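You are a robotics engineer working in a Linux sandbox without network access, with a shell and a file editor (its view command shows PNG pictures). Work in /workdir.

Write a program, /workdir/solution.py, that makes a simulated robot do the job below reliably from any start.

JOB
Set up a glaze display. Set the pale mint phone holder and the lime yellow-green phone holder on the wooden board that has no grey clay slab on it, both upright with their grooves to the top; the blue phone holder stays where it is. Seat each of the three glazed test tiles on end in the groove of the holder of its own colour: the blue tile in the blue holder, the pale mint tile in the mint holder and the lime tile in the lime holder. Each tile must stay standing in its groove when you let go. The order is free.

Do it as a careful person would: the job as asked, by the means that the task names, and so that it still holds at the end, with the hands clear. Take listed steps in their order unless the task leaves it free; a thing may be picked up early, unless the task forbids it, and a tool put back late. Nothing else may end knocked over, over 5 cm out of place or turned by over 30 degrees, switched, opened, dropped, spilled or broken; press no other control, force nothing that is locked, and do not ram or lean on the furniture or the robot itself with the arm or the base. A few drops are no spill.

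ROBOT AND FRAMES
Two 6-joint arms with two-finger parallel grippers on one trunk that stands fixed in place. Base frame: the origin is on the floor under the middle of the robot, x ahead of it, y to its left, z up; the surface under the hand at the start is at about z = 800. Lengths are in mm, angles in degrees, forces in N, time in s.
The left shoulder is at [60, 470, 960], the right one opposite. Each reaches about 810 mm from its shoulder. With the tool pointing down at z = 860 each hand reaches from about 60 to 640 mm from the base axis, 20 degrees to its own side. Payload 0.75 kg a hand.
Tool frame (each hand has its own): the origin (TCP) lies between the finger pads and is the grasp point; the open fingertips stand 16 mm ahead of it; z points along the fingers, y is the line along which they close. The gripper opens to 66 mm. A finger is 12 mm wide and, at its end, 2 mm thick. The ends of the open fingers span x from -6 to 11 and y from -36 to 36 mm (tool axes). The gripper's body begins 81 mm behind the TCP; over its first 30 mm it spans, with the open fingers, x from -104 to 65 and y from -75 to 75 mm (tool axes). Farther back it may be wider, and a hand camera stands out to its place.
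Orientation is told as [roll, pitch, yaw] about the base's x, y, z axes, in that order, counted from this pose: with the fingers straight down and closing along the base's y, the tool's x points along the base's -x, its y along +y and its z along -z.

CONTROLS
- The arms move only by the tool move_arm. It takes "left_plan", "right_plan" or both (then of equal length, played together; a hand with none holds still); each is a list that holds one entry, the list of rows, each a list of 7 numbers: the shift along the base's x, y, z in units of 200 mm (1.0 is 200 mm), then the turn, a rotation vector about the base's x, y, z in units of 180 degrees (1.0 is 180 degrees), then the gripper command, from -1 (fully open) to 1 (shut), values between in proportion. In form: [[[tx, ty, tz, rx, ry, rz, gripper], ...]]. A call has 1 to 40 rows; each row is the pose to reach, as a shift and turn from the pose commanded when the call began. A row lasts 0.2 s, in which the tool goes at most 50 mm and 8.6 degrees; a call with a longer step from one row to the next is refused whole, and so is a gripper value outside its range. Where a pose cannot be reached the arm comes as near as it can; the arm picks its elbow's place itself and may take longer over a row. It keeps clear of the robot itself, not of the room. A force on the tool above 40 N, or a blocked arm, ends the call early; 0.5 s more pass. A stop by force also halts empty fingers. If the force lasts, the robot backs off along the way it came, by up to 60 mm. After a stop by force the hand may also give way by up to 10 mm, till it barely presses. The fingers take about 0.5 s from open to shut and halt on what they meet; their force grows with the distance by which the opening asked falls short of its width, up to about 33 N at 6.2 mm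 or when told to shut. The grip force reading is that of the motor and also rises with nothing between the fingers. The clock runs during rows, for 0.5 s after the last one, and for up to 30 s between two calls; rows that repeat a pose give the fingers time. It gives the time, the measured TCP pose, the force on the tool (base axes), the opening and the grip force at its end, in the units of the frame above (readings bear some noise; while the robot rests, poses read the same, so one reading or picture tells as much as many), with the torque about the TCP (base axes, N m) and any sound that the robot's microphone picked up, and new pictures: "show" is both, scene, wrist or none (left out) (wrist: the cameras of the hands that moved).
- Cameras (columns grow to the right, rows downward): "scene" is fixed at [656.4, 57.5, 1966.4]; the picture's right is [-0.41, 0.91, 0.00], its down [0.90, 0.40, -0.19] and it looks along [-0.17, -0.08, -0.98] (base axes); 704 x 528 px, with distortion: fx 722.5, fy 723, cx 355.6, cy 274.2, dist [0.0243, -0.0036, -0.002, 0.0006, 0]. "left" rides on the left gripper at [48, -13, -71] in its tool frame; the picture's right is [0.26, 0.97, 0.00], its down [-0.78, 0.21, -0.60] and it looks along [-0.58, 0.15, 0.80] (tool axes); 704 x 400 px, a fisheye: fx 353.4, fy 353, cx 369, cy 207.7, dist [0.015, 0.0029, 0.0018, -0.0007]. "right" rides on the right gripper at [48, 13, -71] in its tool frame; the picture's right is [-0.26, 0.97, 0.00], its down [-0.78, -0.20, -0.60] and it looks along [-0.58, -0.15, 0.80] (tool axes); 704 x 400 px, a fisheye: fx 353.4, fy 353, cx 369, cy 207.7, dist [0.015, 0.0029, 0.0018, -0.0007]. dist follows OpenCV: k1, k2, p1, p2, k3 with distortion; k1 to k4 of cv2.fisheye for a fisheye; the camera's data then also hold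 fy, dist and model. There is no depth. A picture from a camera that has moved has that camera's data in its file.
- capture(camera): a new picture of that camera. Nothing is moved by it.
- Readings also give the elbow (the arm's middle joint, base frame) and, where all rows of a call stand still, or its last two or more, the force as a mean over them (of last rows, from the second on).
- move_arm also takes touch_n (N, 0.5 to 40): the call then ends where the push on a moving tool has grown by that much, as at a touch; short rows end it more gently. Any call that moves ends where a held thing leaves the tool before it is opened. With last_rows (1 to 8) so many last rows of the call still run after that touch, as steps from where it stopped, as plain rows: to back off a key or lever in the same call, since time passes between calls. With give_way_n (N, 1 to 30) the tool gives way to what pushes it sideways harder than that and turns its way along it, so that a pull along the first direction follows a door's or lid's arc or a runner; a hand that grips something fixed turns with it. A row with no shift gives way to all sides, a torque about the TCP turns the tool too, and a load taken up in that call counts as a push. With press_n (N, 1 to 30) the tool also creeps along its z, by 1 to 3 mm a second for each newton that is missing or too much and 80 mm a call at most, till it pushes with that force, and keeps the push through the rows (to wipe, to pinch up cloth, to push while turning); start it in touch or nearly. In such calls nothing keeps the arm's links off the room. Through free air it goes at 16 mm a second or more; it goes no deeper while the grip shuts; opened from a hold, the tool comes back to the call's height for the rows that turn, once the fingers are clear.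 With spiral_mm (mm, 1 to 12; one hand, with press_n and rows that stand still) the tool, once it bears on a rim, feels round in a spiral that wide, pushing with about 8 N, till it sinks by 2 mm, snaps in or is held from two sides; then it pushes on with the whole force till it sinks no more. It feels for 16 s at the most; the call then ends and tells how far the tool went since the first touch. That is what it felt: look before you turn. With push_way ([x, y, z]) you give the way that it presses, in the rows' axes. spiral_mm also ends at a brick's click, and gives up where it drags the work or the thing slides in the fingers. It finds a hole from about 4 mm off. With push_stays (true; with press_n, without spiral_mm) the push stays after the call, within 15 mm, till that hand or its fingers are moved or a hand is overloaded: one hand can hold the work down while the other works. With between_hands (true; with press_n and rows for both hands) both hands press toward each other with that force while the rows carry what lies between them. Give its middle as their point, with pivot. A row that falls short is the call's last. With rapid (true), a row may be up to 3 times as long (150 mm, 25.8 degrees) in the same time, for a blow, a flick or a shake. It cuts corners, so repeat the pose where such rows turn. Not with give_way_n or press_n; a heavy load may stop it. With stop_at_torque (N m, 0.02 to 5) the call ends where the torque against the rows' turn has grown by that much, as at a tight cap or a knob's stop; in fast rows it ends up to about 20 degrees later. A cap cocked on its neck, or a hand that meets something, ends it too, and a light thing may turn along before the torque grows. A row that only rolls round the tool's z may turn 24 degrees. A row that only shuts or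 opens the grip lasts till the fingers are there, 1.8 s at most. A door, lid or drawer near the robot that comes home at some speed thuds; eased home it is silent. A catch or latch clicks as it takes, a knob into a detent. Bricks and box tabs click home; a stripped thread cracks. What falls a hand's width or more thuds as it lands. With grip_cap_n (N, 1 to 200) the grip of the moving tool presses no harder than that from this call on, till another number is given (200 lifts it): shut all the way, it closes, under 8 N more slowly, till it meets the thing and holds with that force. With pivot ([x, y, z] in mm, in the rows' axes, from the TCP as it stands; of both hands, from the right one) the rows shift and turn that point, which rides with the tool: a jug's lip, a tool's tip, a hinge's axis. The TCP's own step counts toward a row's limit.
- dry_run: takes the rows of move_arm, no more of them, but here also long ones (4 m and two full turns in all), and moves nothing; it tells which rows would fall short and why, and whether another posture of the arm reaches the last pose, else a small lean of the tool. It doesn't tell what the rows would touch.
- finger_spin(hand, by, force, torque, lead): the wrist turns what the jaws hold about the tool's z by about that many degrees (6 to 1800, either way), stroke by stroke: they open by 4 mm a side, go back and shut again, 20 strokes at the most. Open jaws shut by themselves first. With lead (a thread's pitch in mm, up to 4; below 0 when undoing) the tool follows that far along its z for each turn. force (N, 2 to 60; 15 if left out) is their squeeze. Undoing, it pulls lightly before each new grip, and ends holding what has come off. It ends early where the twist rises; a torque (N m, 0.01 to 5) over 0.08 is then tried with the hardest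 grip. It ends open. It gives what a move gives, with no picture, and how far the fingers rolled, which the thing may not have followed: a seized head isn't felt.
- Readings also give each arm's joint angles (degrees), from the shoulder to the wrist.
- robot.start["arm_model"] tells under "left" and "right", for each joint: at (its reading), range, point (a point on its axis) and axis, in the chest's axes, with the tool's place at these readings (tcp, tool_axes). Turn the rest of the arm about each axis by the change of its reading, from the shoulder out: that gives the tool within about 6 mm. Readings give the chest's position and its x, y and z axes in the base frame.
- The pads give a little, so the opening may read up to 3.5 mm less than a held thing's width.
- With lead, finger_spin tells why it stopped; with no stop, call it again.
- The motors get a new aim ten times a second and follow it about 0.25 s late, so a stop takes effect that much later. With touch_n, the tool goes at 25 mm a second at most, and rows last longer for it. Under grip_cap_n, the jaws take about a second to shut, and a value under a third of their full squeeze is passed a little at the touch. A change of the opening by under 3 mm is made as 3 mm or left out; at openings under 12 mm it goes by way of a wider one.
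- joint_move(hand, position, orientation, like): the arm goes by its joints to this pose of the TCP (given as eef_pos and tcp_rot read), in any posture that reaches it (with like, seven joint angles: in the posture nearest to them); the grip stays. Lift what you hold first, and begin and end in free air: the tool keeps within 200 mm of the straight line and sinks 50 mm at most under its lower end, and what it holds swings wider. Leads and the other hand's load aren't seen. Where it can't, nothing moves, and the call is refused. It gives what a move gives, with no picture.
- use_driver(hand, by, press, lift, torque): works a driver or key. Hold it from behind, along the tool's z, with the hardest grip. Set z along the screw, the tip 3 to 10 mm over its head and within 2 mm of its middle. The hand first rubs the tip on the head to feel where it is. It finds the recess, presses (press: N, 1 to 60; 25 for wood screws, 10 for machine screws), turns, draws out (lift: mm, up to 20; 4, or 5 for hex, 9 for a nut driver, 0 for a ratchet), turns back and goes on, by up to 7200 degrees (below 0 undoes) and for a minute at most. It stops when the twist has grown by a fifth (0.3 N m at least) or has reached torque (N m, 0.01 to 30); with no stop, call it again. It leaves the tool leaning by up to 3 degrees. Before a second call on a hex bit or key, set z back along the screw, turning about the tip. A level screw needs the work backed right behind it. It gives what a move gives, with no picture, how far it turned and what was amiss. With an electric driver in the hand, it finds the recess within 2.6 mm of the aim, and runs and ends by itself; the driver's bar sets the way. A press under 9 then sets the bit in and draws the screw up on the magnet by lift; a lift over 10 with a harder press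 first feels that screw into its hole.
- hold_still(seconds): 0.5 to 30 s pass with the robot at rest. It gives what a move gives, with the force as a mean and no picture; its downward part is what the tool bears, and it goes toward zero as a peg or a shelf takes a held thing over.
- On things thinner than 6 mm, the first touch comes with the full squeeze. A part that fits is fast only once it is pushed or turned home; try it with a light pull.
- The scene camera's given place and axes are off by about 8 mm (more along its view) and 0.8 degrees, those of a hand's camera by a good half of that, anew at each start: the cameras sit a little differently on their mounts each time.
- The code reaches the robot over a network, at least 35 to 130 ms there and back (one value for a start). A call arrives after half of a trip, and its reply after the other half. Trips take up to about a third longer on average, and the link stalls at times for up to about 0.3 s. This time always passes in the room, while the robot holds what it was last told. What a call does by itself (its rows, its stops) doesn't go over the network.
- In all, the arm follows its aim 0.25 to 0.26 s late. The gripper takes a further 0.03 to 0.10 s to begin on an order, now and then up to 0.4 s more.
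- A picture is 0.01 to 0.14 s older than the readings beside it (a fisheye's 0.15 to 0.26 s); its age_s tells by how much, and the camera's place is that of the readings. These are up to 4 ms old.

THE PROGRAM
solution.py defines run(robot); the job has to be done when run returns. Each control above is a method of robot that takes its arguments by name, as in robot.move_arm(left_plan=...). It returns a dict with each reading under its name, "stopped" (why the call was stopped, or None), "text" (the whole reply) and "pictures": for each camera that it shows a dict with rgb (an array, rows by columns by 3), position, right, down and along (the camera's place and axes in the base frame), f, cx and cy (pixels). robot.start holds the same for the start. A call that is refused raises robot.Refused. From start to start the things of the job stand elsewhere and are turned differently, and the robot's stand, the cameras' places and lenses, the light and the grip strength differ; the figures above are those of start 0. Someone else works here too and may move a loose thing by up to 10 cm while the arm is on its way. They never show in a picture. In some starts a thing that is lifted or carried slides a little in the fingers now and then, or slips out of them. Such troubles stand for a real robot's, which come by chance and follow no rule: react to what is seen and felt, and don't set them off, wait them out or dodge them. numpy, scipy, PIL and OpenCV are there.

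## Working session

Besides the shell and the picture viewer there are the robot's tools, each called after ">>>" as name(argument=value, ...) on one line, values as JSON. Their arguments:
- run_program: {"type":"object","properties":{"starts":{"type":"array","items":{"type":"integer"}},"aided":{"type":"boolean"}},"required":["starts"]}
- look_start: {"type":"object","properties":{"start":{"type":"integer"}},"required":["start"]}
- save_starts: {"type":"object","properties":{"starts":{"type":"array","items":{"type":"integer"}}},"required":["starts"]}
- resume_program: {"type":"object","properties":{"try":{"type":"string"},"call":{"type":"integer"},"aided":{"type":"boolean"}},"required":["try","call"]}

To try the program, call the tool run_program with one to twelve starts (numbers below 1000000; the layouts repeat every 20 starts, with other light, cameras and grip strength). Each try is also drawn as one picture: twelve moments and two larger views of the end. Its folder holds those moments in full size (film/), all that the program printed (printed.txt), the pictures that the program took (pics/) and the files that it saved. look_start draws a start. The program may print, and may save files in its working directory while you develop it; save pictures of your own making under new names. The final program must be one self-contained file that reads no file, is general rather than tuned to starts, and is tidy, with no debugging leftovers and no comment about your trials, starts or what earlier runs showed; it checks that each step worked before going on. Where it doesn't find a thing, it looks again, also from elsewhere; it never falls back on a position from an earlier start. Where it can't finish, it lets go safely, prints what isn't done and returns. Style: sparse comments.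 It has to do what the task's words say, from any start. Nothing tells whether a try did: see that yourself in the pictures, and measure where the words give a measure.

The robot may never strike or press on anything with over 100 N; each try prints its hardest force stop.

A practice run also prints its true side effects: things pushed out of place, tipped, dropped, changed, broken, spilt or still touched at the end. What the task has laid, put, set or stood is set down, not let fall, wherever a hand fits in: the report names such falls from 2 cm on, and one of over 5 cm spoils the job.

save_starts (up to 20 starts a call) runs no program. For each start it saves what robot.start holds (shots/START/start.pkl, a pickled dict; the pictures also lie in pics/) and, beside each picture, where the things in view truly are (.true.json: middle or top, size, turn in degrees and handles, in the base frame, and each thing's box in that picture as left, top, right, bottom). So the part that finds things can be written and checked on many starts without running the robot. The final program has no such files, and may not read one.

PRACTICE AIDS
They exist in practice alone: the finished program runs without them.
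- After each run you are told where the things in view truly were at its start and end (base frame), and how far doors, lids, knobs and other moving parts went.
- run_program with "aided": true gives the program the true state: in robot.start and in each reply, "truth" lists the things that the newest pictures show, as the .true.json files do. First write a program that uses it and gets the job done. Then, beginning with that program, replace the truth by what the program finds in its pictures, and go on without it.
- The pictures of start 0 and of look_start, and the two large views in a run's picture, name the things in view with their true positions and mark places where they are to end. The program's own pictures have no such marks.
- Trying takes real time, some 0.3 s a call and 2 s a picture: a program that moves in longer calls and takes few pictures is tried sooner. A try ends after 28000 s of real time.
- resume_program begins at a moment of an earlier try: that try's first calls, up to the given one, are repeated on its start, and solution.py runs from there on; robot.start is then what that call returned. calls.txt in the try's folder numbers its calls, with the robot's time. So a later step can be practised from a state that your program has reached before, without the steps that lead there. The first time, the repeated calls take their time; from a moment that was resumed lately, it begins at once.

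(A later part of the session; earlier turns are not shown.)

```bash
cd /workdir; mkdir -p dev view; cat > dev/list.py <<'E'
import json,pickle
import numpy as np, cv2
for s in range(20):
    d=json.load(open(f'shots/{s}/pics/000_scene.true.json'))
    st=pickle.load(open(f'shots/{s}/start.pkl','rb'))
    print('---',s,'L',st['left_eef_pos'],'R',st['right_eef_pos'],'chest',st['chest position'],st['chest axes'][0],'cam',st['pictures']['scene']['position'],st['pictures']['scene']['along'],st['pictures']['scene']['f'], 'sh',st['arm_model']['left']['point'][1],st['arm_model']['right']['point'][1])
    for t in sorted(d['things'],key=lambda t:t['name']):
        if any(k in t['name'] for k in ['holder','tile','board']):
            print('   ',t['name'],t.get('centre',t.get('top')),t['size'],t['yaw'],t.get('tilt'))
ims=[pickle.load(open(f'shots/{s}/start.pkl','rb'))['pictures']['scene']['rgb'][:,:,::-1] for s in range(20)]
for k in range(5):
    a=ims[4*k:4*k+4]
    cv2.imwrite(f'view/m{k}.png',np.vstack([np.hstack(a[:2]),np.hstack(a[2:])]))
E
python3 dev/list.py
```

```text
--- 0 L [355.7, 679.5, 991.0] R [306.7, -177.2, 1061.3] chest [0.0, 0.0, 960.1] [1.0, -0.0002, 0.0] cam [ 656.4   57.5 1966.4] [-0.1694 -0.0759 -0.9826] 722.5 sh [60.0, 470.0, 0.0] [60.0, -470.0, 0.0]
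    blue phone holder [500.0, -45.0, 830.0] [76.0, 75.0, 36.0] -90.0 0
    blue phone holder groove [500.0, -50.0, 817.0] [16.0, 90.0] -90.0 None
    blue test tile [260.0, -51.0, 803.0] [75.0, 50.0, 7.0] 119.0 0
    lime green phone holder [551.0, -261.0, 820.0] [76.0, 76.0, 41.0] 106.0 0
    lime green phone holder groove [549.0, -254.0, 805.0] [18.0, 90.0] 106.0 None
    lime test tile [463.0, -389.0, 803.0] [75.0, 50.0, 7.0] -171.0 0
    mint phone holder [634.0, 205.0, 820.0] [82.0, 74.0, 40.0] -51.0 0
    mint phone holder groove [639.0, 199.0, 806.0] [16.0, 90.0] -51.0 None
    mint test tile [304.0, 70.0, 803.0] [75.0, 50.0, 7.0] 67.0 0
    slab board [615.0, 480.0, 806.0] [340.0, 220.0, 12.0] -90.0 0
    ware board [500.0, -50.0, 812.0] [284.0, 204.0] -90.0 None
    ware board [500.0, -50.0, 806.0] [300.0, 220.0, 12.0] -90.0 0
--- 1 L [333.0, 712.7, 1068.0] R [334.8, -114.3, 1048.7] chest [-0.0, 0.0, 960.0] [1.0, 0.0, 0.0] cam [ 382.5  346.1 2300.7] [ 0.057  -0.2661 -0.9623] 722.5 sh [60.0, 470.0, 0.0] [60.0, -470.0, 0.0]
    blue phone holder [500.0, 5.0, 830.0] [76.0, 75.0, 36.0] -90.0 0
    blue phone holder groove [500.0, 0.0, 817.0] [16.0, 90.0] -90.0 None
    blue test tile [328.0, -46.0, 803.0] [75.0, 50.0, 7.0] 7.0 0
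    lime green phone holder [525.0, -280.0, 820.0] [76.0, 76.0, 41.0] 92.0 0
    lime green phone holder groove [525.0, -273.0, 805.0] [18.0, 90.0] 92.0 None
    lime test tile [265.0, -241.0, 803.0] [75.0, 50.0, 7.0] 83.0 0
    mint phone holder [606.0, 252.0, 820.0] [82.0, 74.0, 40.0] 103.0 0
    mint phone holder groove [604.0, 260.0, 806.0] [16.0, 90.0] 103.0 None
    mint test tile [411.0, 238.0, 803.0] [75.0, 50.0, 7.0] -92.0 0
    slab board [615.0, 530.0, 806.0] [340.0, 220.0, 12.0] -90.0 0
    ware board [500.0, 0.0, 812.0] [284.0, 204.0] -90.0 None
    ware board [500.0, 0.0, 806.0] [300.0, 220.0, 12.0] -90.0 0
--- 2 L [358.8, 677.0, 1025.0] R [302.3, -184.3, 1121.5] chest [-0.0, 0.1, 960.0] [1.0, 0.0, 0.0] cam [ 284.3  387.3 1958.2] [ 0.1609 -0.4124 -0.8967] 671.3 sh [60.0, 470.0, 0.0] [60.0, -470.0, 0.0]
    blue phone holder [500.0, 5.0, 830.0] [76.0, 75.0, 36.0] -90.0 0
    blue phone holder groove [500.0, 0.0, 817.0] [16.0, 90.0] -90.0 None
    blue test tile [298.0, -98.0, 803.0] [75.0, 50.0, 7.0] -179.0 0
    lime green phone holder [526.0, -364.0, 820.0] [76.0, 76.0, 41.0] -146.0 0
    lime green phone holder groove [520.0, -368.0, 805.0] [18.0, 90.0] -146.0 None
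    lime test tile [260.0, -316.0, 803.0] [75.0, 50.0, 7.0] -92.0 0
    mint phone holder [579.0, 225.0, 820.0] [82.0, 74.0, 40.0] -84.0 0
    mint phone holder groove [580.0, 217.0, 806.0] [16.0, 90.0] -84.0 None
    mint test tile [299.0, 122.0, 803.0] [75.0, 50.0, 7.0] 94.0 0
    slab board [615.0, 530.0, 806.0] [340.0, 220.0, 12.0] -90.0 0
    ware board [500.0, 0.0, 812.0] [284.0, 204.0] -90.0 None
    ware board [500.0, 0.0, 806.0] [300.0, 220.0, 12.0] -90.0 0
--- 3 L [416.7, 767.7, 998.0] R [323.3, -144.3, 1004.8] chest [0.0, -0.1, 959.9] [1.0, 0.0, 0.0] cam [ 805.3  400.4 2290. ] [-0.2643 -0.2815 -0.9224] 722.5 sh [60.0, 470.0, 0.0] [60.0, -470.0, 0.0]
    blue phone holder [500.0, 5.0, 830.0] [76.0, 75.0, 36.0] -90.0 0
    blue phone holder groove [500.0, 0.0, 817.0] [16.0, 90.0] -90.0 None
    blue test tile [332.0, -65.0, 803.0] [75.0, 50.0, 7.0] 137.0 0
    lime green phone holder [559.0, -253.0, 820.0] [76.0, 76.0, 41.0] -93.0 0
    lime green phone holder groove [559.0, -260.0, 805.0] [18.0, 90.0] -93.0 None
    lime test tile [422.0, -337.0, 803.0] [75.0, 50.0, 7.0] -16.0 0
    mint phone holder [529.0, 212.0, 820.0] [82.0, 74.0, 40.0] 99.0 0
    mint phone holder groove [528.0, 220.0, 806.0] [16.0, 90.0] 99.0 None
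    mint test tile [363.0, 258.0, 803.0] [75.0, 50.0, 7.0] 124.0 0
    slab board [615.0, 530.0, 806.0] [340.0, 220.0, 12.0] -90.0 0
    ware board [500.0, 0.0, 812.0] [284.0, 204.0] -90.0 None
    ware board [500.0, 0.0, 806.0] [300.0, 220.0, 12.0] -90.0 0
--- 4 L [332.4, 710.4, 1024.9] R [267.4, -112.8, 1074.4] chest [-0.1, -0.0, 960.1] [1.0, 0.0, 0.0] cam [ 615.7  344.7 1975.2] [-0.1154 -0.3101 -0.9437] 652.6 sh [60.0, 470.0, 0.0] [60.0, -470.0, 0.0]
    blue phone holder [550.0, 5.0, 830.0] [76.0, 75.0, 36.0] -90.0 0
    blue phone holder groove [550.0, 0.0, 817.0] [16.0, 90.0] -90.0 None
    blue test tile [317.0, 0.0, 803.0] [75.0, 50.0, 7.0] 77.0 0
    lime green phone holder [604.0, -280.0, 820.0] [76.0, 76.0, 41.0] 159.0 0
    lime green phone holder groove [598.0, -278.0, 805.0] [18.0, 90.0] 159.0 None
    lime test tile [346.0, -354.0, 803.0] [75.0, 50.0, 7.0] -146.0 0
    mint phone holder [619.0, 225.0, 820.0] [82.0, 74.0, 40.0] 97.0 0
    mint phone holder groove [618.0, 233.0, 806.0] [16.0, 90.0] 97.0 None
    mint test tile [494.0, 346.0, 803.0] [75.0, 50.0, 7.0] 10.0 0
    slab board [665.0, 530.0, 806.0] [340.0, 220.0, 12.0] -90.0 0
    ware board [550.0, 0.0, 812.0] [284.0, 204.0] -90.0 None
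    ware board [550.0, 0.0, 806.0] [300.0, 220.0, 12.0] -90.0 0
--- 5 L [334.7, 115.2, 1003.7] R [325.1, -140.7, 1037.6] chest [0.1, 0.1, 959.9] [1.0, -0.0002, 0.0] cam [ 346.2   64.2 1819.8] [ 0.1729 -0.0563 -0.9833] 599.8 sh [60.0, 470.0, 0.0] [60.0, -470.0, 0.0]
    blue phone holder [550.0, 55.0, 830.0] [76.0, 75.0, 36.0] -90.0 0
    blue phone holder groove [550.0, 50.0, 817.0] [16.0, 90.0] -90.0 None
    blue test tile [331.0, 1.0, 803.0] [75.0, 50.0, 7.0] -53.0 0
    lime green phone holder [589.0, -292.0, 820.0] [76.0, 76.0, 41.0] -98.0 0
    lime green phone holder groove [588.0, -299.0, 805.0] [18.0, 90.0] -98.0 None
    lime test tile [435.0, -334.0, 803.0] [75.0, 50.0, 7.0] -102.0 0
    mint phone holder [605.0, 329.0, 820.0] [82.0, 74.0, 40.0] -114.0 0
    mint phone holder groove [602.0, 322.0, 806.0] [16.0, 90.0] -114.0 None
    mint test tile [450.0, 281.0, 803.0] [75.0, 50.0, 7.0] 83.0 0
    ware board [550.0, 50.0, 812.0] [284.0, 204.0] -90.0 None
    ware board [550.0, 50.0, 806.0] [300.0, 220.0, 12.0] -90.0 0
--- 6 L [418.5, 765.2, 998.7] R [354.4, -222.5, 1025.8] chest [0.1, -0.1, 960.0] [1.0, -0.0002, 0.0] cam [ 614.3  484.  1955.4] [-0.1944 -0.4235 -0.8848] 659.6 sh [60.0, 470.0, 0.0] [60.0, -470.0, 0.0]
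    blue phone holder [500.0, 5.0, 830.0] [76.0, 75.0, 36.0] -90.0 0
    blue phone holder groove [500.0, 0.0, 817.0] [16.0, 90.0] -90.0 None
    blue test tile [269.0, -123.0, 803.0] [75.0, 50.0, 7.0] 121.0 0
    lime green phone holder [496.0, -328.0, 820.0] [76.0, 76.0, 41.0] -77.0 0
    lime green phone holder groove [498.0, -335.0, 805.0] [18.0, 90.0] -77.0 None
    lime test tile [350.0, -333.0, 803.0] [75.0, 50.0, 7.0] 70.0 0
    mint phone holder [551.0, 263.0, 820.0] [82.0, 74.0, 40.0] 67.0 0
    mint phone holder groove [554.0, 271.0, 806.0] [16.0, 90.0] 67.0 None
    mint test tile [377.0, 345.0, 803.0] [75.0, 50.0, 7.0] 82.0 0
    slab board [615.0, 530.0, 806.0] [340.0, 220.0, 12.0] -90.0 0
    ware board [500.0, 0.0, 812.0] [284.0, 204.0] -90.0 None
    ware board [500.0, 0.0, 806.0] [300.0, 220.0, 12.0] -90.0 0
--- 7 L [346.8, 693.3, 1018.4] R [266.3, -114.1, 1075.0] chest [-0.0, 0.0, 959.9] [1.0, 0.0, 0.0] cam [ 657.1  410.  1926.7] [-0.2486 -0.2428 -0.9377] 593.1 sh [60.0, 470.0, 0.0] [60.0, -470.0, 0.0]
    blue phone holder [550.0, 5.0, 830.0] [76.0, 75.0, 36.0] -90.0 0
    blue phone holder groove [550.0, 0.0, 817.0] [16.0, 90.0] -90.0 None
    blue test tile [357.0, -60.0, 803.0] [75.0, 50.0, 7.0] 173.0 0
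    lime green phone holder [591.0, -271.0, 820.0] [76.0, 76.0, 41.0] 141.0 0
    lime green phone holder groove [586.0, -267.0, 805.0] [18.0, 90.0] 141.0 None
    lime test tile [410.0, -352.0, 803.0] [75.0, 50.0, 7.0] 90.0 0
    mint phone holder [567.0, 202.0, 820.0] [82.0, 74.0, 40.0] 176.0 0
    mint phone holder groove [559.0, 203.0, 806.0] [16.0, 90.0] 176.0 None
    mint test tile [342.0, 153.0, 803.0] [75.0, 50.0, 7.0] 77.0 0
    slab board [665.0, 530.0, 806.0] [340.0, 220.0, 12.0] -90.0 0
    ware board [550.0, 0.0, 812.0] [284.0, 204.0] -90.0 None
    ware board [550.0, 0.0, 806.0] [300.0, 220.0, 12.0] -90.0 0
--- 8 L [331.5, 125.0, 1045.8] R [373.4, -187.6, 1003.5] chest [0.0, -0.0, 960.1] [1.0, -0.0002, 0.0] cam [ 455.8  129.  1813.6] [-0.0591 -0.1807 -0.9818] 606.0 sh [60.0, 470.0, 0.0] [60.0, -470.0, 0.0]
    bisque phone holder [550.0, -549.0, 818.0] [76.0, 75.0, 36.0] -10.0 0
    blue phone holder [500.0, -45.0, 830.0] [76.0, 75.0, 36.0] -90.0 0
    blue phone holder groove [500.0, -50.0, 817.0] [16.0, 90.0] -90.0 None
    blue test tile [310.0, -81.0, 803.0] [75.0, 50.0, 7.0] 92.0 0
    lime green phone holder [541.0, -313.0, 820.0] [76.0, 76.0, 41.0] 142.0 0
    lime green phone holder groove [536.0, -309.0, 805.0] [18.0, 90.0] 142.0 None
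    lime test tile [292.0, -218.0, 803.0] [75.0, 50.0, 7.0] -76.0 0
    mint phone holder [520.0, 212.0, 820.0] [82.0, 74.0, 40.0] -140.0 0
    mint phone holder groove [514.0, 207.0, 806.0] [16.0, 90.0] -140.0 None
    mint test tile [291.0, 260.0, 803.0] [75.0, 50.0, 7.0] 43.0 0
    ware board [500.0, -50.0, 812.0] [284.0, 204.0] -90.0 None
    ware board [500.0, -50.0, 806.0] [300.0, 220.0, 12.0] -90.0 0
--- 9 L [423.3, 762.2, 995.0] R [362.5, -209.4, 1045.8] chest [-0.0, 0.2, 960.0] [1.0, 0.0, 0.0] cam [ 280.4  542.2 1952.2] [ 0.168  -0.4918 -0.8544] 647.2 sh [60.0, 470.0, 0.0] [60.0, -470.0, 0.0]
    blue phone holder [500.0, 5.0, 830.0] [76.0, 75.0, 36.0] -90.0 0
    blue phone holder groove [500.0, 0.0, 817.0] [16.0, 90.0] -90.0 None
    blue test tile [266.0, 46.0, 803.0] [75.0, 50.0, 7.0] 175.0 0
    lime green phone holder [504.0, -387.0, 820.0] [76.0, 76.0, 41.0] 123.0 0
    lime green phone holder groove [500.0, -381.0, 805.0] [18.0, 90.0] 123.0 None
    lime test tile [263.0, -262.0, 803.0] [75.0, 50.0, 7.0] -114.0 0
    mint phone holder [633.0, 247.0, 820.0] [82.0, 74.0, 40.0] 28.0 0
    mint phone holder groove [640.0, 251.0, 806.0] [16.0, 90.0] 28.0 None
    mint test tile [266.0, 197.0, 803.0] [75.0, 50.0, 7.0] -150.0 0
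    slab board [615.0, 530.0, 806.0] [340.0, 220.0, 12.0] -90.0 0
    ware board [500.0, 0.0, 812.0] [284.0, 204.0] -90.0 None
    ware board [500.0, 0.0, 806.0] [300.0, 220.0, 12.0] -90.0 0
--- 10 L [353.4, 683.2, 997.8] R [378.8, -177.1, 1004.5] chest [-0.1, -0.0, 959.8] [1.0, -0.0002, 0.0] cam [ 842.5   13.2 1910.6] [-0.3553  0.0854 -0.9308] 569.8 sh [60.0, 470.0, 0.0] [60.0, -470.0, 0.0]
    blue phone holder [500.0, -45.0, 830.0] [76.0, 75.0, 36.0] -90.0 0
    blue phone holder groove [500.0, -50.0, 817.0] [16.0, 90.0] -90.0 None
    blue test tile [321.0, -77.0, 803.0] [75.0, 50.0, 7.0] -12.0 0
    lime green phone holder [548.0, -318.0, 820.0] [76.0, 76.0, 41.0] 102.0 0
    lime green phone holder groove [547.0, -311.0, 805.0] [18.0, 90.0] 102.0 None
    lime test tile [397.0, -362.0, 803.0] [75.0, 50.0, 7.0] 50.0 0
    mint phone holder [638.0, 209.0, 820.0] [82.0, 74.0, 40.0] -128.0 0
    mint phone holder groove [633.0, 203.0, 806.0] [16.0, 90.0] -128.0 None
    mint test tile [373.0, 221.0, 803.0] [75.0, 50.0, 7.0] -8.0 0
    slab board [615.0, 480.0, 806.0] [340.0, 220.0, 12.0] -90.0 0
    ware board [500.0, -50.0, 812.0] [284.0, 204.0] -90.0 None
    ware board [500.0, -50.0, 806.0] [300.0, 220.0, 12.0] -90.0 0
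--- 11 L [346.3, 697.1, 1083.7] R [263.5, -120.9, 1086.1] chest [-0.1, 0.2, 960.1] [1.0, -0.0002, 0.0] cam [ 618.8  114.9 1982.3] [-0.1698 -0.1278 -0.9771] 605.1 sh [60.0, 470.0, 0.0] [60.0, -470.0, 0.0]
    blue phone holder [500.0, 5.0, 830.0] [76.0, 75.0, 36.0] -90.0 0
    blue phone holder groove [500.0, 0.0, 817.0] [16.0, 90.0] -90.0 None
    blue test tile [280.0, -196.0, 803.0] [75.0, 50.0, 7.0] -125.0 0
    lime green phone holder [526.0, -358.0, 820.0] [76.0, 76.0, 41.0] 164.0 0
    lime green phone holder groove [519.0, -356.0, 805.0] [18.0, 90.0] 164.0 None
    lime test tile [319.0, -316.0, 803.0] [75.0, 50.0, 7.0] -89.0 0
    mint phone holder [632.0, 260.0, 820.0] [82.0, 74.0, 40.0] 32.0 0
    mint phone holder groove [639.0, 264.0, 806.0] [16.0, 90.0] 32.0 None
    mint test tile [355.0, 376.0, 803.0] [75.0, 50.0, 7.0] -166.0 0
    slab board [615.0, 530.0, 806.0] [340.0, 220.0, 12.0] -90.0 0
    ware board [500.0, 0.0, 812.0] [284.0, 204.0] -90.0 None
    ware board [500.0, 0.0, 806.0] [300.0, 220.0, 12.0] -90.0 0
--- 12 L [366.6, 667.6, 1069.1] R [366.2, -201.5, 1004.3] chest [0.1, 0.1, 960.1] [1.0, 0.0, 0.0] cam [ 704.8  286.8 1947.6] [-0.3235 -0.1632 -0.932 ] 502.8 sh [60.0, 470.0, 0.0] [60.0, -470.0, 0.0]
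    blue phone holder [550.0, -45.0, 830.0] [76.0, 75.0, 36.0] -90.0 0
    blue phone holder groove [550.0, -50.0, 817.0] [16.0, 90.0] -90.0 None
    blue test tile [326.0, -87.0, 803.0] [75.0, 50.0, 7.0] -117.0 0
    lime green phone holder [555.0, -366.0, 820.0] [76.0, 76.0, 41.0] 178.0 0
    lime green phone holder groove [548.0, -366.0, 805.0] [18.0, 90.0] 178.0 None
    lime test tile [402.0, -290.0, 803.0] [75.0, 50.0, 7.0] -41.0 0
    mint phone holder [600.0, 159.0, 820.0] [82.0, 74.0, 40.0] 1.0 0
    mint phone holder groove [608.0, 159.0, 806.0] [16.0, 90.0] 1.0 None
    mint test tile [333.0, 95.0, 803.0] [75.0, 50.0, 7.0] -40.0 0
    slab board [665.0, 480.0, 806.0] [340.0, 220.0, 12.0] -90.0 0
    ware board [550.0, -50.0, 812.0] [284.0, 204.0] -90.0 None
    ware board [550.0, -50.0, 806.0] [300.0, 220.0, 12.0] -90.0 0
--- 13 L [417.0, 767.1, 996.2] R [319.7, -152.8, 1059.1] chest [-0.0, 0.1, 960.1] [1.0, 0.0, 0.0] cam [ 553.1 -102.5 1963.6] [-0.1164  0.0723 -0.9906] 722.5 sh [60.0, 470.0, 0.0] [60.0, -470.0, 0.0]
    blue phone holder [500.0, 5.0, 830.0] [76.0, 75.0, 36.0] -90.0 0
    blue phone holder groove [500.0, 0.0, 817.0] [16.0, 90.0] -90.0 None
    blue test tile [332.0, -33.0, 803.0] [75.0, 50.0, 7.0] 158.0 0
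    lime green phone holder [501.0, -321.0, 820.0] [76.0, 76.0, 41.0] -7.0 0
    lime green phone holder groove [508.0, -322.0, 805.0] [18.0, 90.0] -7.0 None
    lime test tile [298.0, -246.0, 803.0] [75.0, 50.0, 7.0] -8.0 0
    mint phone holder [597.0, 241.0, 820.0] [82.0, 74.0, 40.0] 68.0 0
    mint phone holder groove [600.0, 249.0, 806.0] [16.0, 90.0] 68.0 None
    mint test tile [306.0, 207.0, 803.0] [75.0, 50.0, 7.0] -122.0 0
    slab board [615.0, 530.0, 806.0] [340.0, 220.0, 12.0] -90.0 0
    ware board [500.0, 0.0, 812.0] [284.0, 204.0] -90.0 None
    ware board [500.0, 0.0, 806.0] [300.0, 220.0, 12.0] -90.0 0
--- 14 L [355.5, 681.6, 1020.6] R [315.5, -160.9, 1072.7] chest [-0.2, 0.1, 960.1] [1.0, 0.0, 0.0] cam [ 702.6  228.6 1931.2] [-0.3034 -0.0785 -0.9496] 504.0 sh [60.0, 470.0, 0.0] [60.0, -470.0, 0.0]
    blue phone holder [500.0, -45.0, 830.0] [76.0, 75.0, 36.0] -90.0 0
    blue phone holder groove [500.0, -50.0, 817.0] [16.0, 90.0] -90.0 None
    blue test tile [276.0, -170.0, 803.0] [75.0, 50.0, 7.0] 136.0 0
    lime green phone holder [530.0, -312.0, 820.0] [76.0, 76.0, 41.0] 108.0 0
    lime green phone holder groove [528.0, -305.0, 805.0] [18.0, 90.0] 108.0 None
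    lime test tile [417.0, -328.0, 803.0] [75.0, 50.0, 7.0] -160.0 0
    mint phone holder [562.0, 184.0, 820.0] [82.0, 74.0, 40.0] 39.0 0
    mint phone holder groove [568.0, 189.0, 806.0] [16.0, 90.0] 39.0 None
    mint test tile [381.0, 307.0, 803.0] [75.0, 50.0, 7.0] -163.0 0
    slab board [615.0, 480.0, 806.0] [340.0, 220.0, 12.0] -90.0 0
    ware board [500.0, -50.0, 812.0] [284.0, 204.0] -90.0 None
    ware board [500.0, -50.0, 806.0] [300.0, 220.0, 12.0] -90.0 0
--- 15 L [327.7, 717.9, 1070.5] R [377.4, -178.8, 1004.0] chest [-0.0, -0.0, 960.0] [1.0, -0.0002, 0.0] cam [ 480.2  251.6 1972.1] [-0.0851 -0.2145 -0.973 ] 709.9 sh [60.0, 470.0, 0.0] [60.0, -470.0, 0.0]
    blue phone holder [500.0, 5.0, 830.0] [76.0, 75.0, 36.0] -90.0 0
    blue phone holder groove [500.0, 0.0, 817.0] [16.0, 90.0] -90.0 None
    blue test tile [296.0, 44.0, 803.0] [75.0, 50.0, 7.0] 132.0 0
    lime green phone holder [516.0, -280.0, 820.0] [76.0, 76.0, 41.0] 11.0 0
    lime green phone holder groove [523.0, -279.0, 805.0] [18.0, 90.0] 11.0 None
    lime test tile [393.0, -235.0, 803.0] [75.0, 50.0, 7.0] -128.0 0
    mint phone holder [499.0, 273.0, 820.0] [82.0, 74.0, 40.0] -62.0 0
    mint phone holder groove [503.0, 266.0, 806.0] [16.0, 90.0] -62.0 None
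    mint test tile [300.0, 203.0, 803.0] [75.0, 50.0, 7.0] 10.0 0
    ware board [500.0, 0.0, 812.0] [284.0, 204.0] -90.0 None
    ware board [500.0, 0.0, 806.0] [300.0, 220.0, 12.0] -90.0 0
--- 16 L [334.1, 711.4, 1076.0] R [372.2, -190.6, 1004.4] chest [-0.1, -0.1, 959.9] [1.0, -0.0002, 0.0] cam [ 206.3  458.5 1931.2] [ 0.2227 -0.4185 -0.8805] 633.8 sh [60.0, 470.0, 0.0] [60.0, -470.0, 0.0]
    blue phone holder [500.0, 5.0, 830.0] [76.0, 75.0, 36.0] -90.0 0
    blue phone holder groove [500.0, 0.0, 817.0] [16.0, 90.0] -90.0 None
    blue test tile [332.0, 58.0, 803.0] [75.0, 50.0, 7.0] 8.0 0
    lime green phone holder [552.0, -315.0, 820.0] [76.0, 76.0, 41.0] 12.0 0
    lime green phone holder groove [559.0, -313.0, 805.0] [18.0, 90.0] 12.0 None
    lime test tile [320.0, -258.0, 803.0] [75.0, 50.0, 7.0] 152.0 0
    mint phone holder [540.0, 218.0, 820.0] [82.0, 74.0, 40.0] 70.0 0
    mint phone holder groove [543.0, 226.0, 806.0] [16.0, 90.0] 70.0 None
    mint test tile [393.0, 279.0, 803.0] [75.0, 50.0, 7.0] 103.0 0
    ware board [500.0, 0.0, 812.0] [284.0, 204.0] -90.0 None
    ware board [500.0, 0.0, 806.0] [300.0, 220.0, 12.0] -90.0 0
--- 17 L [306.1, 736.1, 991.1] R [273.3, -97.4, 1070.1] chest [-0.0, -0.1, 959.9] [1.0, 0.0, 0.0] cam [ 651.2  331.3 1971.6] [-0.2867 -0.1665 -0.9434] 523.5 sh [60.0, 470.0, 0.0] [60.0, -470.0, 0.0]
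    blue phone holder [500.0, 55.0, 830.0] [76.0, 75.0, 36.0] -90.0 0
    blue phone holder groove [500.0, 50.0, 817.0] [16.0, 90.0] -90.0 None
    blue test tile [295.0, 92.0, 803.0] [75.0, 50.0, 7.0] -172.0 0
    lime green phone holder [529.0, -320.0, 820.0] [76.0, 76.0, 41.0] -17.0 0
    lime green phone holder groove [536.0, -322.0, 805.0] [18.0, 90.0] -17.0 None
    lime test tile [268.0, -193.0, 803.0] [75.0, 50.0, 7.0] -152.0 0
    mint phone holder [579.0, 329.0, 820.0] [82.0, 74.0, 40.0] 39.0 0
    mint phone holder groove [585.0, 334.0, 806.0] [16.0, 90.0] 39.0 None
    mint test tile [407.0, 304.0, 803.0] [75.0, 50.0, 7.0] -167.0 0
    slab board [615.0, 580.0, 806.0] [340.0, 220.0, 12.0] -90.0 0
    ware board [500.0, 50.0, 812.0] [284.0, 204.0] -90.0 None
    ware board [500.0, 50.0, 806.0] [300.0, 220.0, 12.0] -90.0 0
--- 18 L [329.7, 716.6, 1081.4] R [328.5, -132.0, 1004.1] chest [0.1, 0.1, 960.1] [1.0, 0.0, 0.0] cam [ 473.3  314.  1981.2] [-0.0382 -0.3027 -0.9523] 617.2 sh [60.0, 470.0, 0.0] [60.0, -470.0, 0.0]
    blue phone holder [500.0, 5.0, 830.0] [76.0, 75.0, 36.0] -90.0 0
    blue phone holder groove [500.0, 0.0, 817.0] [16.0, 90.0] -90.0 None
    blue test tile [300.0, -18.0, 803.0] [75.0, 50.0, 7.0] 87.0 0
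    lime green phone holder [525.0, -325.0, 820.0] [76.0, 76.0, 41.0] 47.0 0
    lime green phone holder groove [530.0, -320.0, 805.0] [18.0, 90.0] 47.0 None
    lime test tile [350.0, -205.0, 803.0] [75.0, 50.0, 7.0] -36.0 0
    mint phone holder [623.0, 272.0, 820.0] [82.0, 74.0, 40.0] 122.0 0
    mint phone holder groove [619.0, 279.0, 806.0] [16.0, 90.0] 122.0 None
    mint test tile [408.0, 290.0, 803.0] [75.0, 50.0, 7.0] -147.0 0
    slab board [615.0, 530.0, 806.0] [340.0, 220.0, 12.0] -90.0 0
    ware board [500.0, 0.0, 812.0] [284.0, 204.0] -90.0 None
    ware board [500.0, 0.0, 806.0] [300.0, 220.0, 12.0] -90.0 0
--- 19 L [334.4, 706.0, 989.8] R [331.9, -124.1, 1050.6] chest [0.0, -0.0, 960.0] [1.0, -0.0002, 0.0] cam [ 331.6   53.7 1986.4] [ 0.1464 -0.0382 -0.9885] 722.5 sh [60.0, 470.0, 0.0] [60.0, -470.0, 0.0]
    blue phone holder [550.0, 5.0, 830.0] [76.0, 75.0, 36.0] -90.0 0
    blue phone holder groove [550.0, 0.0, 817.0] [16.0, 90.0] -90.0 None
    blue test tile [313.0, 22.0, 803.0] [75.0, 50.0, 7.0] 107.0 0
    lime green phone holder [586.0, -254.0, 820.0] [76.0, 76.0, 41.0] -104.0 0
    lime green phone holder groove [584.0, -261.0, 805.0] [18.0, 90.0] -104.0 None
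    lime test tile [492.0, -356.0, 803.0] [75.0, 50.0, 7.0] -147.0 0
    mint phone holder [587.0, 279.0, 820.0] [82.0, 74.0, 40.0] -79.0 0
    mint phone holder groove [589.0, 271.0, 806.0] [16.0, 90.0] -79.0 None
    mint test tile [392.0, 120.0, 803.0] [75.0, 50.0, 7.0] -93.0 0
    slab board [665.0, 530.0, 806.0] [340.0, 220.0, 12.0] -90.0 0
    ware board [550.0, 0.0, 812.0] [284.0, 204.0] -90.0 None
    ware board [550.0, 0.0, 806.0] [300.0, 220.0, 12.0] -90.0 0
```

View /workdir/view/m0.png

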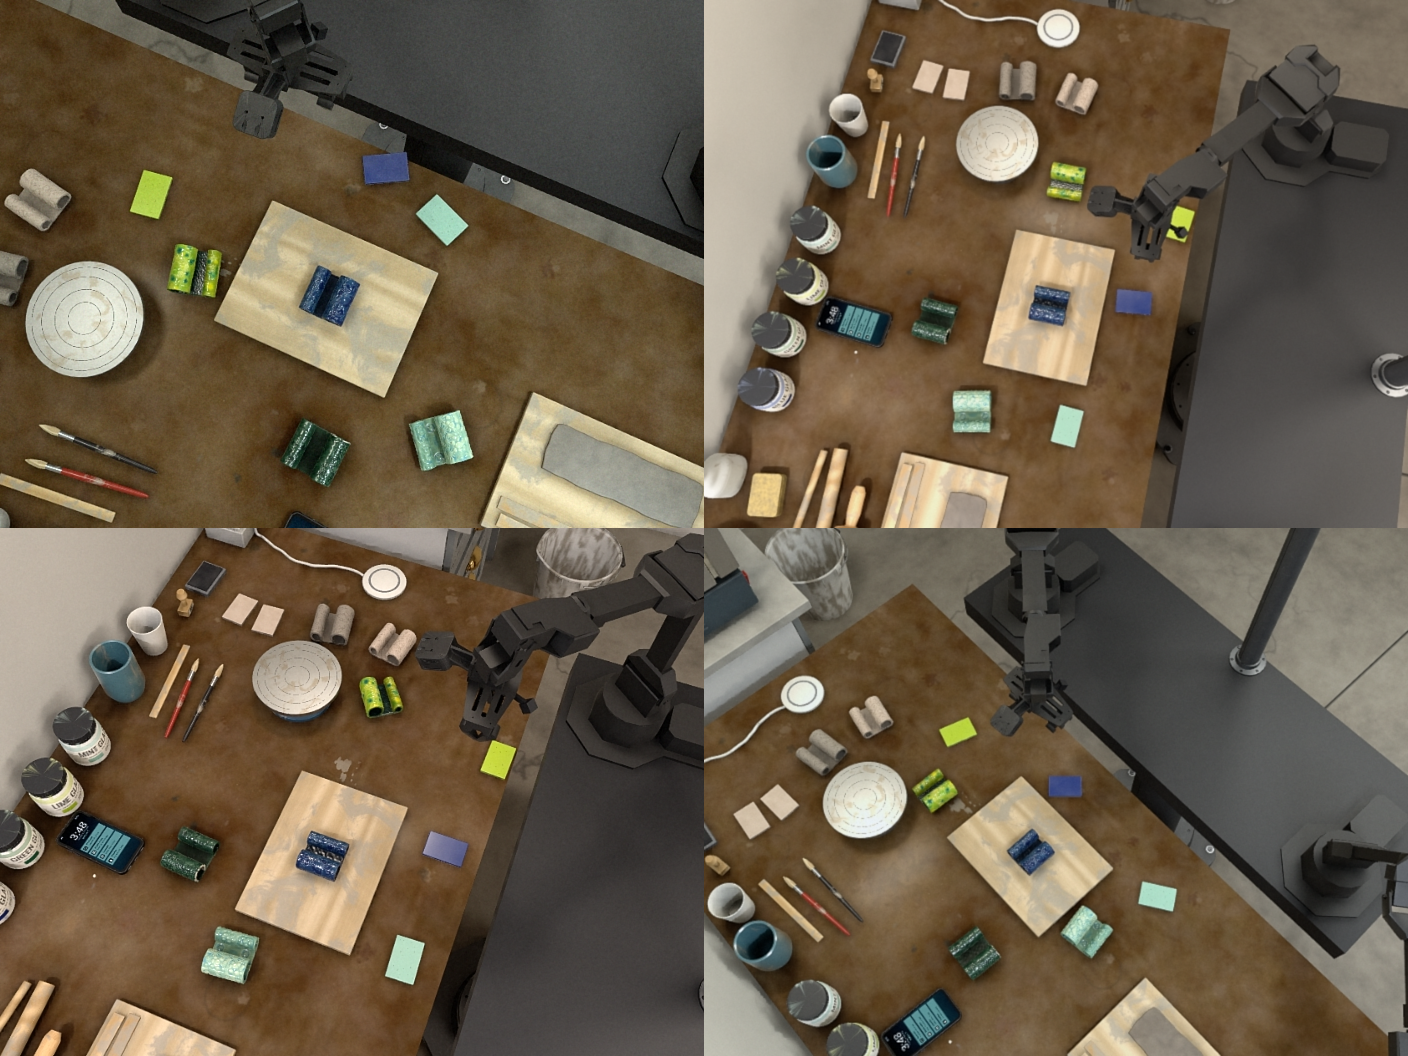

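View /workdir/view/m1.png

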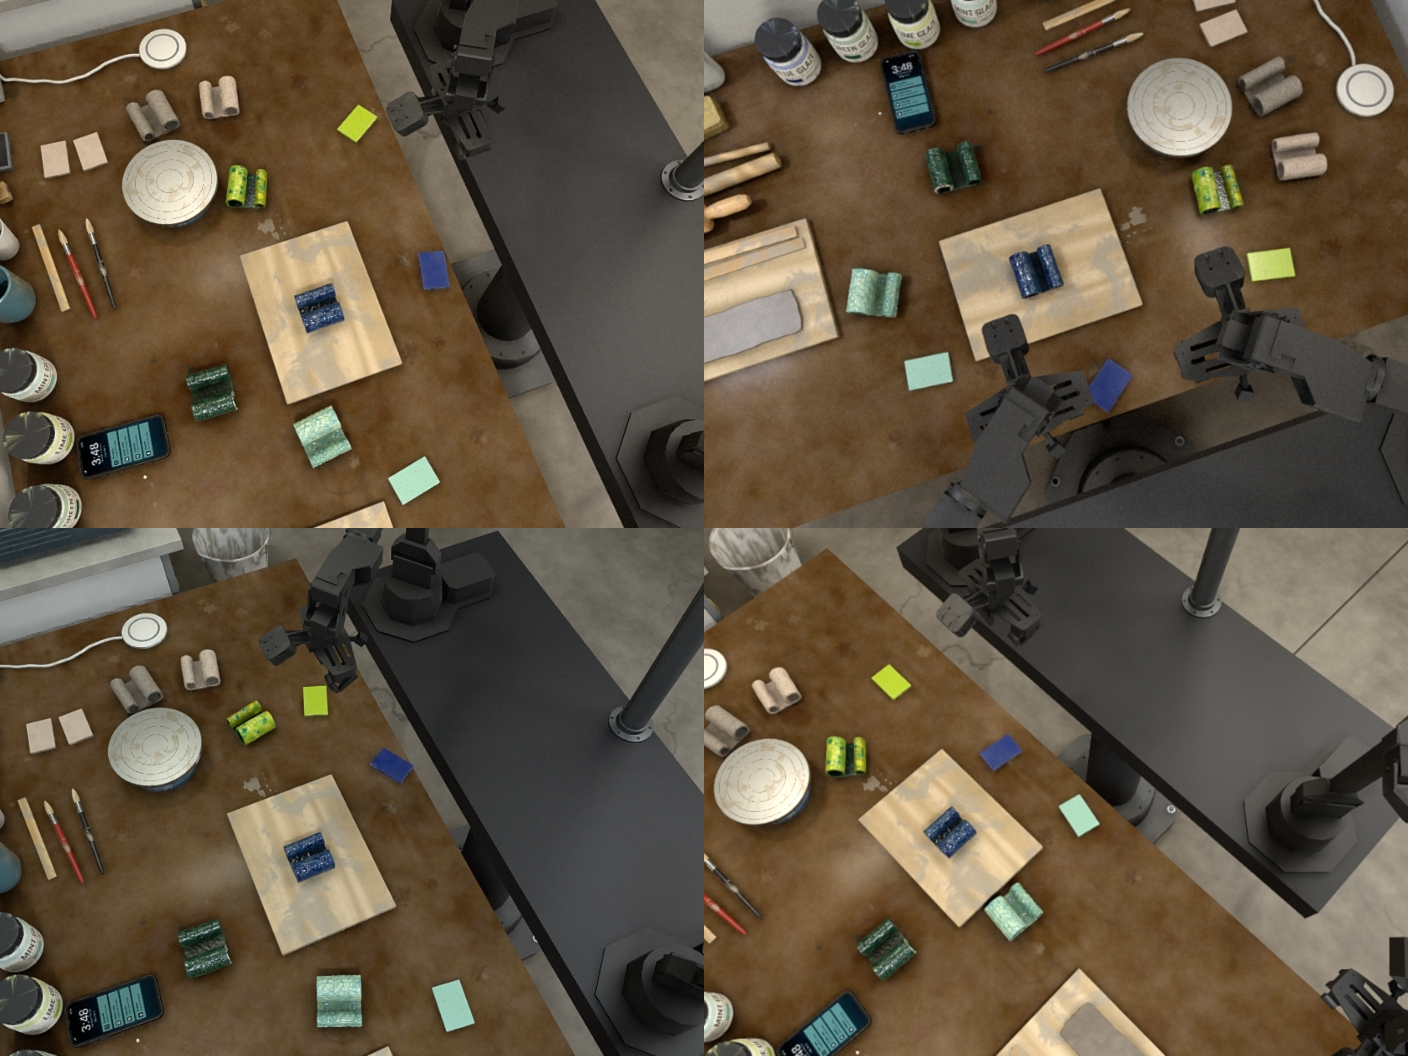

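View /workdir/view/m2.png

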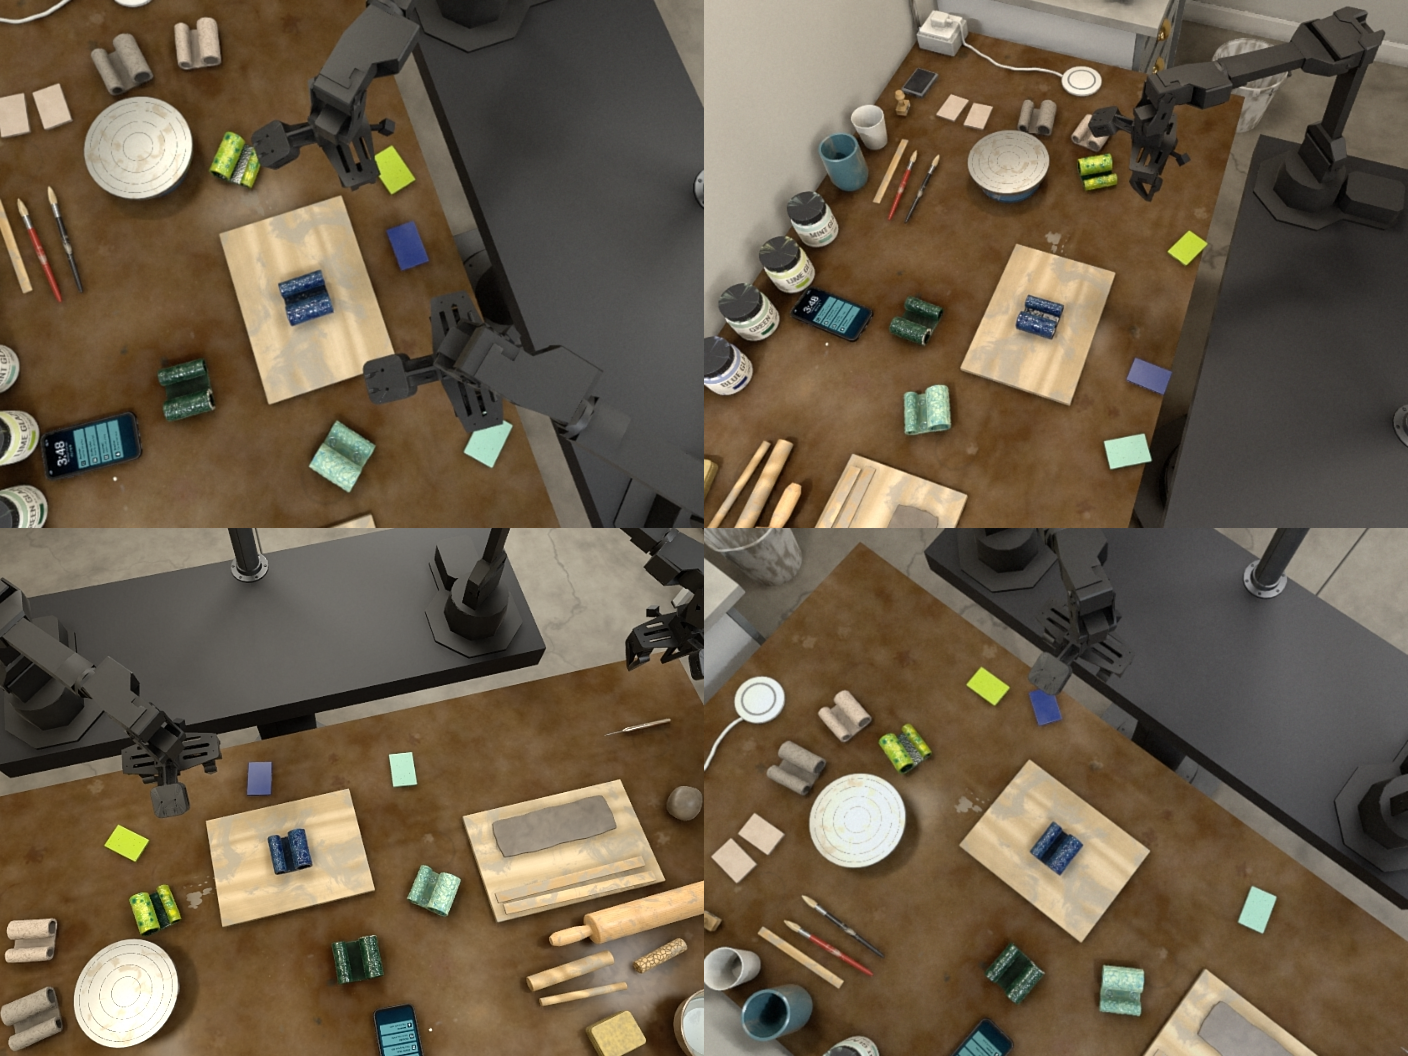

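View /workdir/view/m3.png

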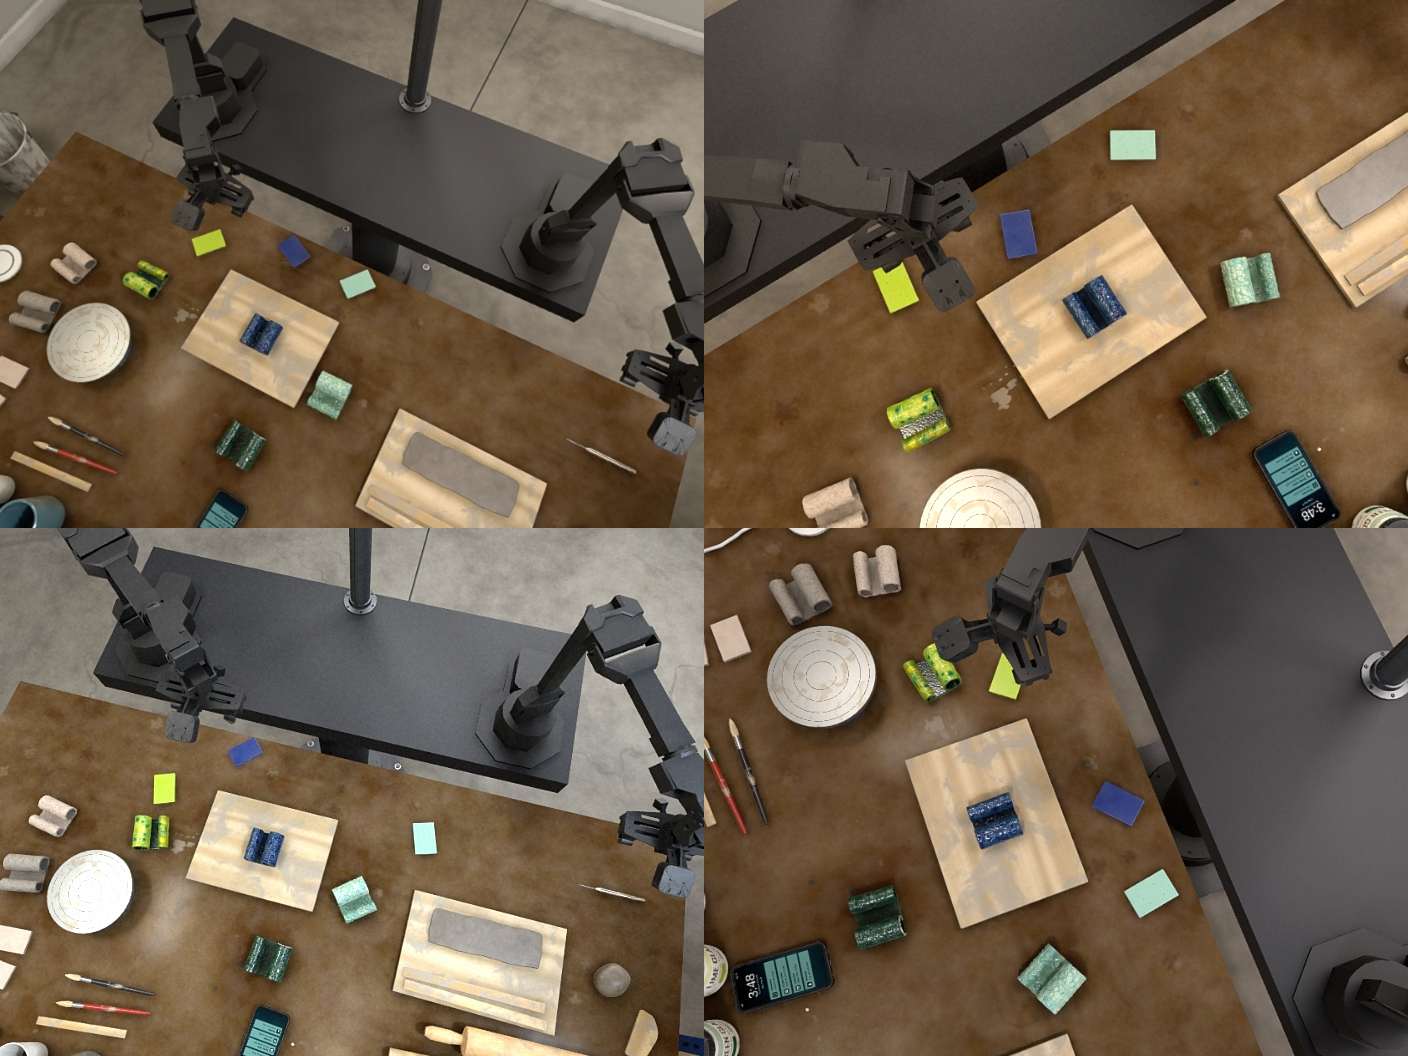

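```bash
cd /workdir; cat > dev/w.py <<'E'
import pickle, numpy as np, cv2
P=[pickle.load(open(f'shots/{s}/start.pkl','rb'))['pictures'] for s in range(20)]
a=[P[s][c]['rgb'][:,:,::-1] for s,c in [(3,'right'),(5,'left'),(8,'right'),(10,'right'),(15,'right'),(8,'left')]]
cv2.imwrite('view/w.png',np.vstack([np.hstack(a[i:i+2]) for i in (0,2,4)]))
for s in range(20):
    p=P[s]['right'];q=P[s]['left'];print(s,p['f'],p['fy'],p['cx'],p['cy'],p['dist'],q['f'],q['cx'],q['cy'],P[s]['scene']['dist'])
E
python3 dev/w.py
```

```text
0 353.4 353.0 369.0 207.7 [ 0.015   0.0029  0.0018 -0.0007] 353.4 369.0 207.7 [ 0.0243 -0.0036 -0.002   0.0006  0.    ]
1 353.4 353.0 369.0 207.7 [ 0.015   0.0029  0.0018 -0.0007] 353.4 369.0 207.7 [ 0.0243 -0.0036 -0.002   0.0006  0.    ]
2 353.4 353.0 369.0 207.7 [ 0.015   0.0029  0.0018 -0.0007] 353.4 369.0 207.7 [ 0.0243 -0.0036 -0.002   0.0006  0.    ]
3 353.4 353.0 369.0 207.7 [ 0.015   0.0029  0.0018 -0.0007] 353.4 369.0 207.7 [ 0.0243 -0.0036 -0.002   0.0006  0.    ]
4 353.4 353.0 369.0 207.7 [ 0.015   0.0029  0.0018 -0.0007] 353.4 369.0 207.7 [ 0.0243 -0.0036 -0.002   0.0006  0.    ]
5 353.4 353.0 369.0 207.7 [ 0.015   0.0029  0.0018 -0.0007] 353.4 369.0 207.7 [ 0.0243 -0.0036 -0.002   0.0006  0.    ]
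6 353.4 353.0 369.0 207.7 [ 0.015   0.0029  0.0018 -0.0007] 353.4 369.0 207.7 [ 0.0243 -0.0036 -0.002   0.0006  0.    ]
7 353.4 353.0 369.0 207.7 [ 0.015   0.0029  0.0018 -0.0007] 353.4 369.0 207.7 [ 0.0243 -0.0036 -0.002   0.0006  0.    ]
8 353.4 353.0 369.0 207.7 [ 0.015   0.0029  0.0018 -0.0007] 353.4 369.0 207.7 [ 0.0243 -0.0036 -0.002   0.0006  0.    ]
9 353.4 353.0 369.0 207.7 [ 0.015   0.0029  0.0018 -0.0007] 353.4 369.0 207.7 [ 0.0243 -0.0036 -0.002   0.0006  0.    ]
10 353.4 353.0 369.0 207.7 [ 0.015   0.0029  0.0018 -0.0007] 353.4 369.0 207.7 [ 0.0243 -0.0036 -0.002   0.0006  0.    ]
11 353.4 353.0 369.0 207.7 [ 0.015   0.0029  0.0018 -0.0007] 353.4 369.0 207.7 [ 0.0243 -0.0036 -0.002   0.0006  0.    ]
12 353.4 353.0 369.0 207.7 [ 0.015   0.0029  0.0018 -0.0007] 353.4 369.0 207.7 [ 0.0243 -0.0036 -0.002   0.0006  0.    ]
13 353.4 353.0 369.0 207.7 [ 0.015   0.0029  0.0018 -0.0007] 353.4 369.0 207.7 [ 0.0243 -0.0036 -0.002   0.0006  0.    ]
14 353.4 353.0 369.0 207.7 [ 0.015   0.0029  0.0018 -0.0007] 353.4 369.0 207.7 [ 0.0243 -0.0036 -0.002   0.0006  0.    ]
15 353.4 353.0 369.0 207.7 [ 0.015   0.0029  0.0018 -0.0007] 353.4 369.0 207.7 [ 0.0243 -0.0036 -0.002   0.0006  0.    ]
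16 353.4 353.0 369.0 207.7 [ 0.015   0.0029  0.0018 -0.0007] 353.4 369.0 207.7 [ 0.0243 -0.0036 -0.002   0.0006  0.    ]
17 353.4 353.0 369.0 207.7 [ 0.015   0.0029  0.0018 -0.0007] 353.4 369.0 207.7 [ 0.0243 -0.0036 -0.002   0.0006  0.    ]
18 353.4 353.0 369.0 207.7 [ 0.015   0.0029  0.0018 -0.0007] 353.4 369.0 207.7 [ 0.0243 -0.0036 -0.002   0.0006  0.    ]
19 353.4 353.0 369.0 207.7 [ 0.015   0.0029  0.0018 -0.0007] 353.4 369.0 207.7 [ 0.0243 -0.0036 -0.002   0.0006  0.    ]
```

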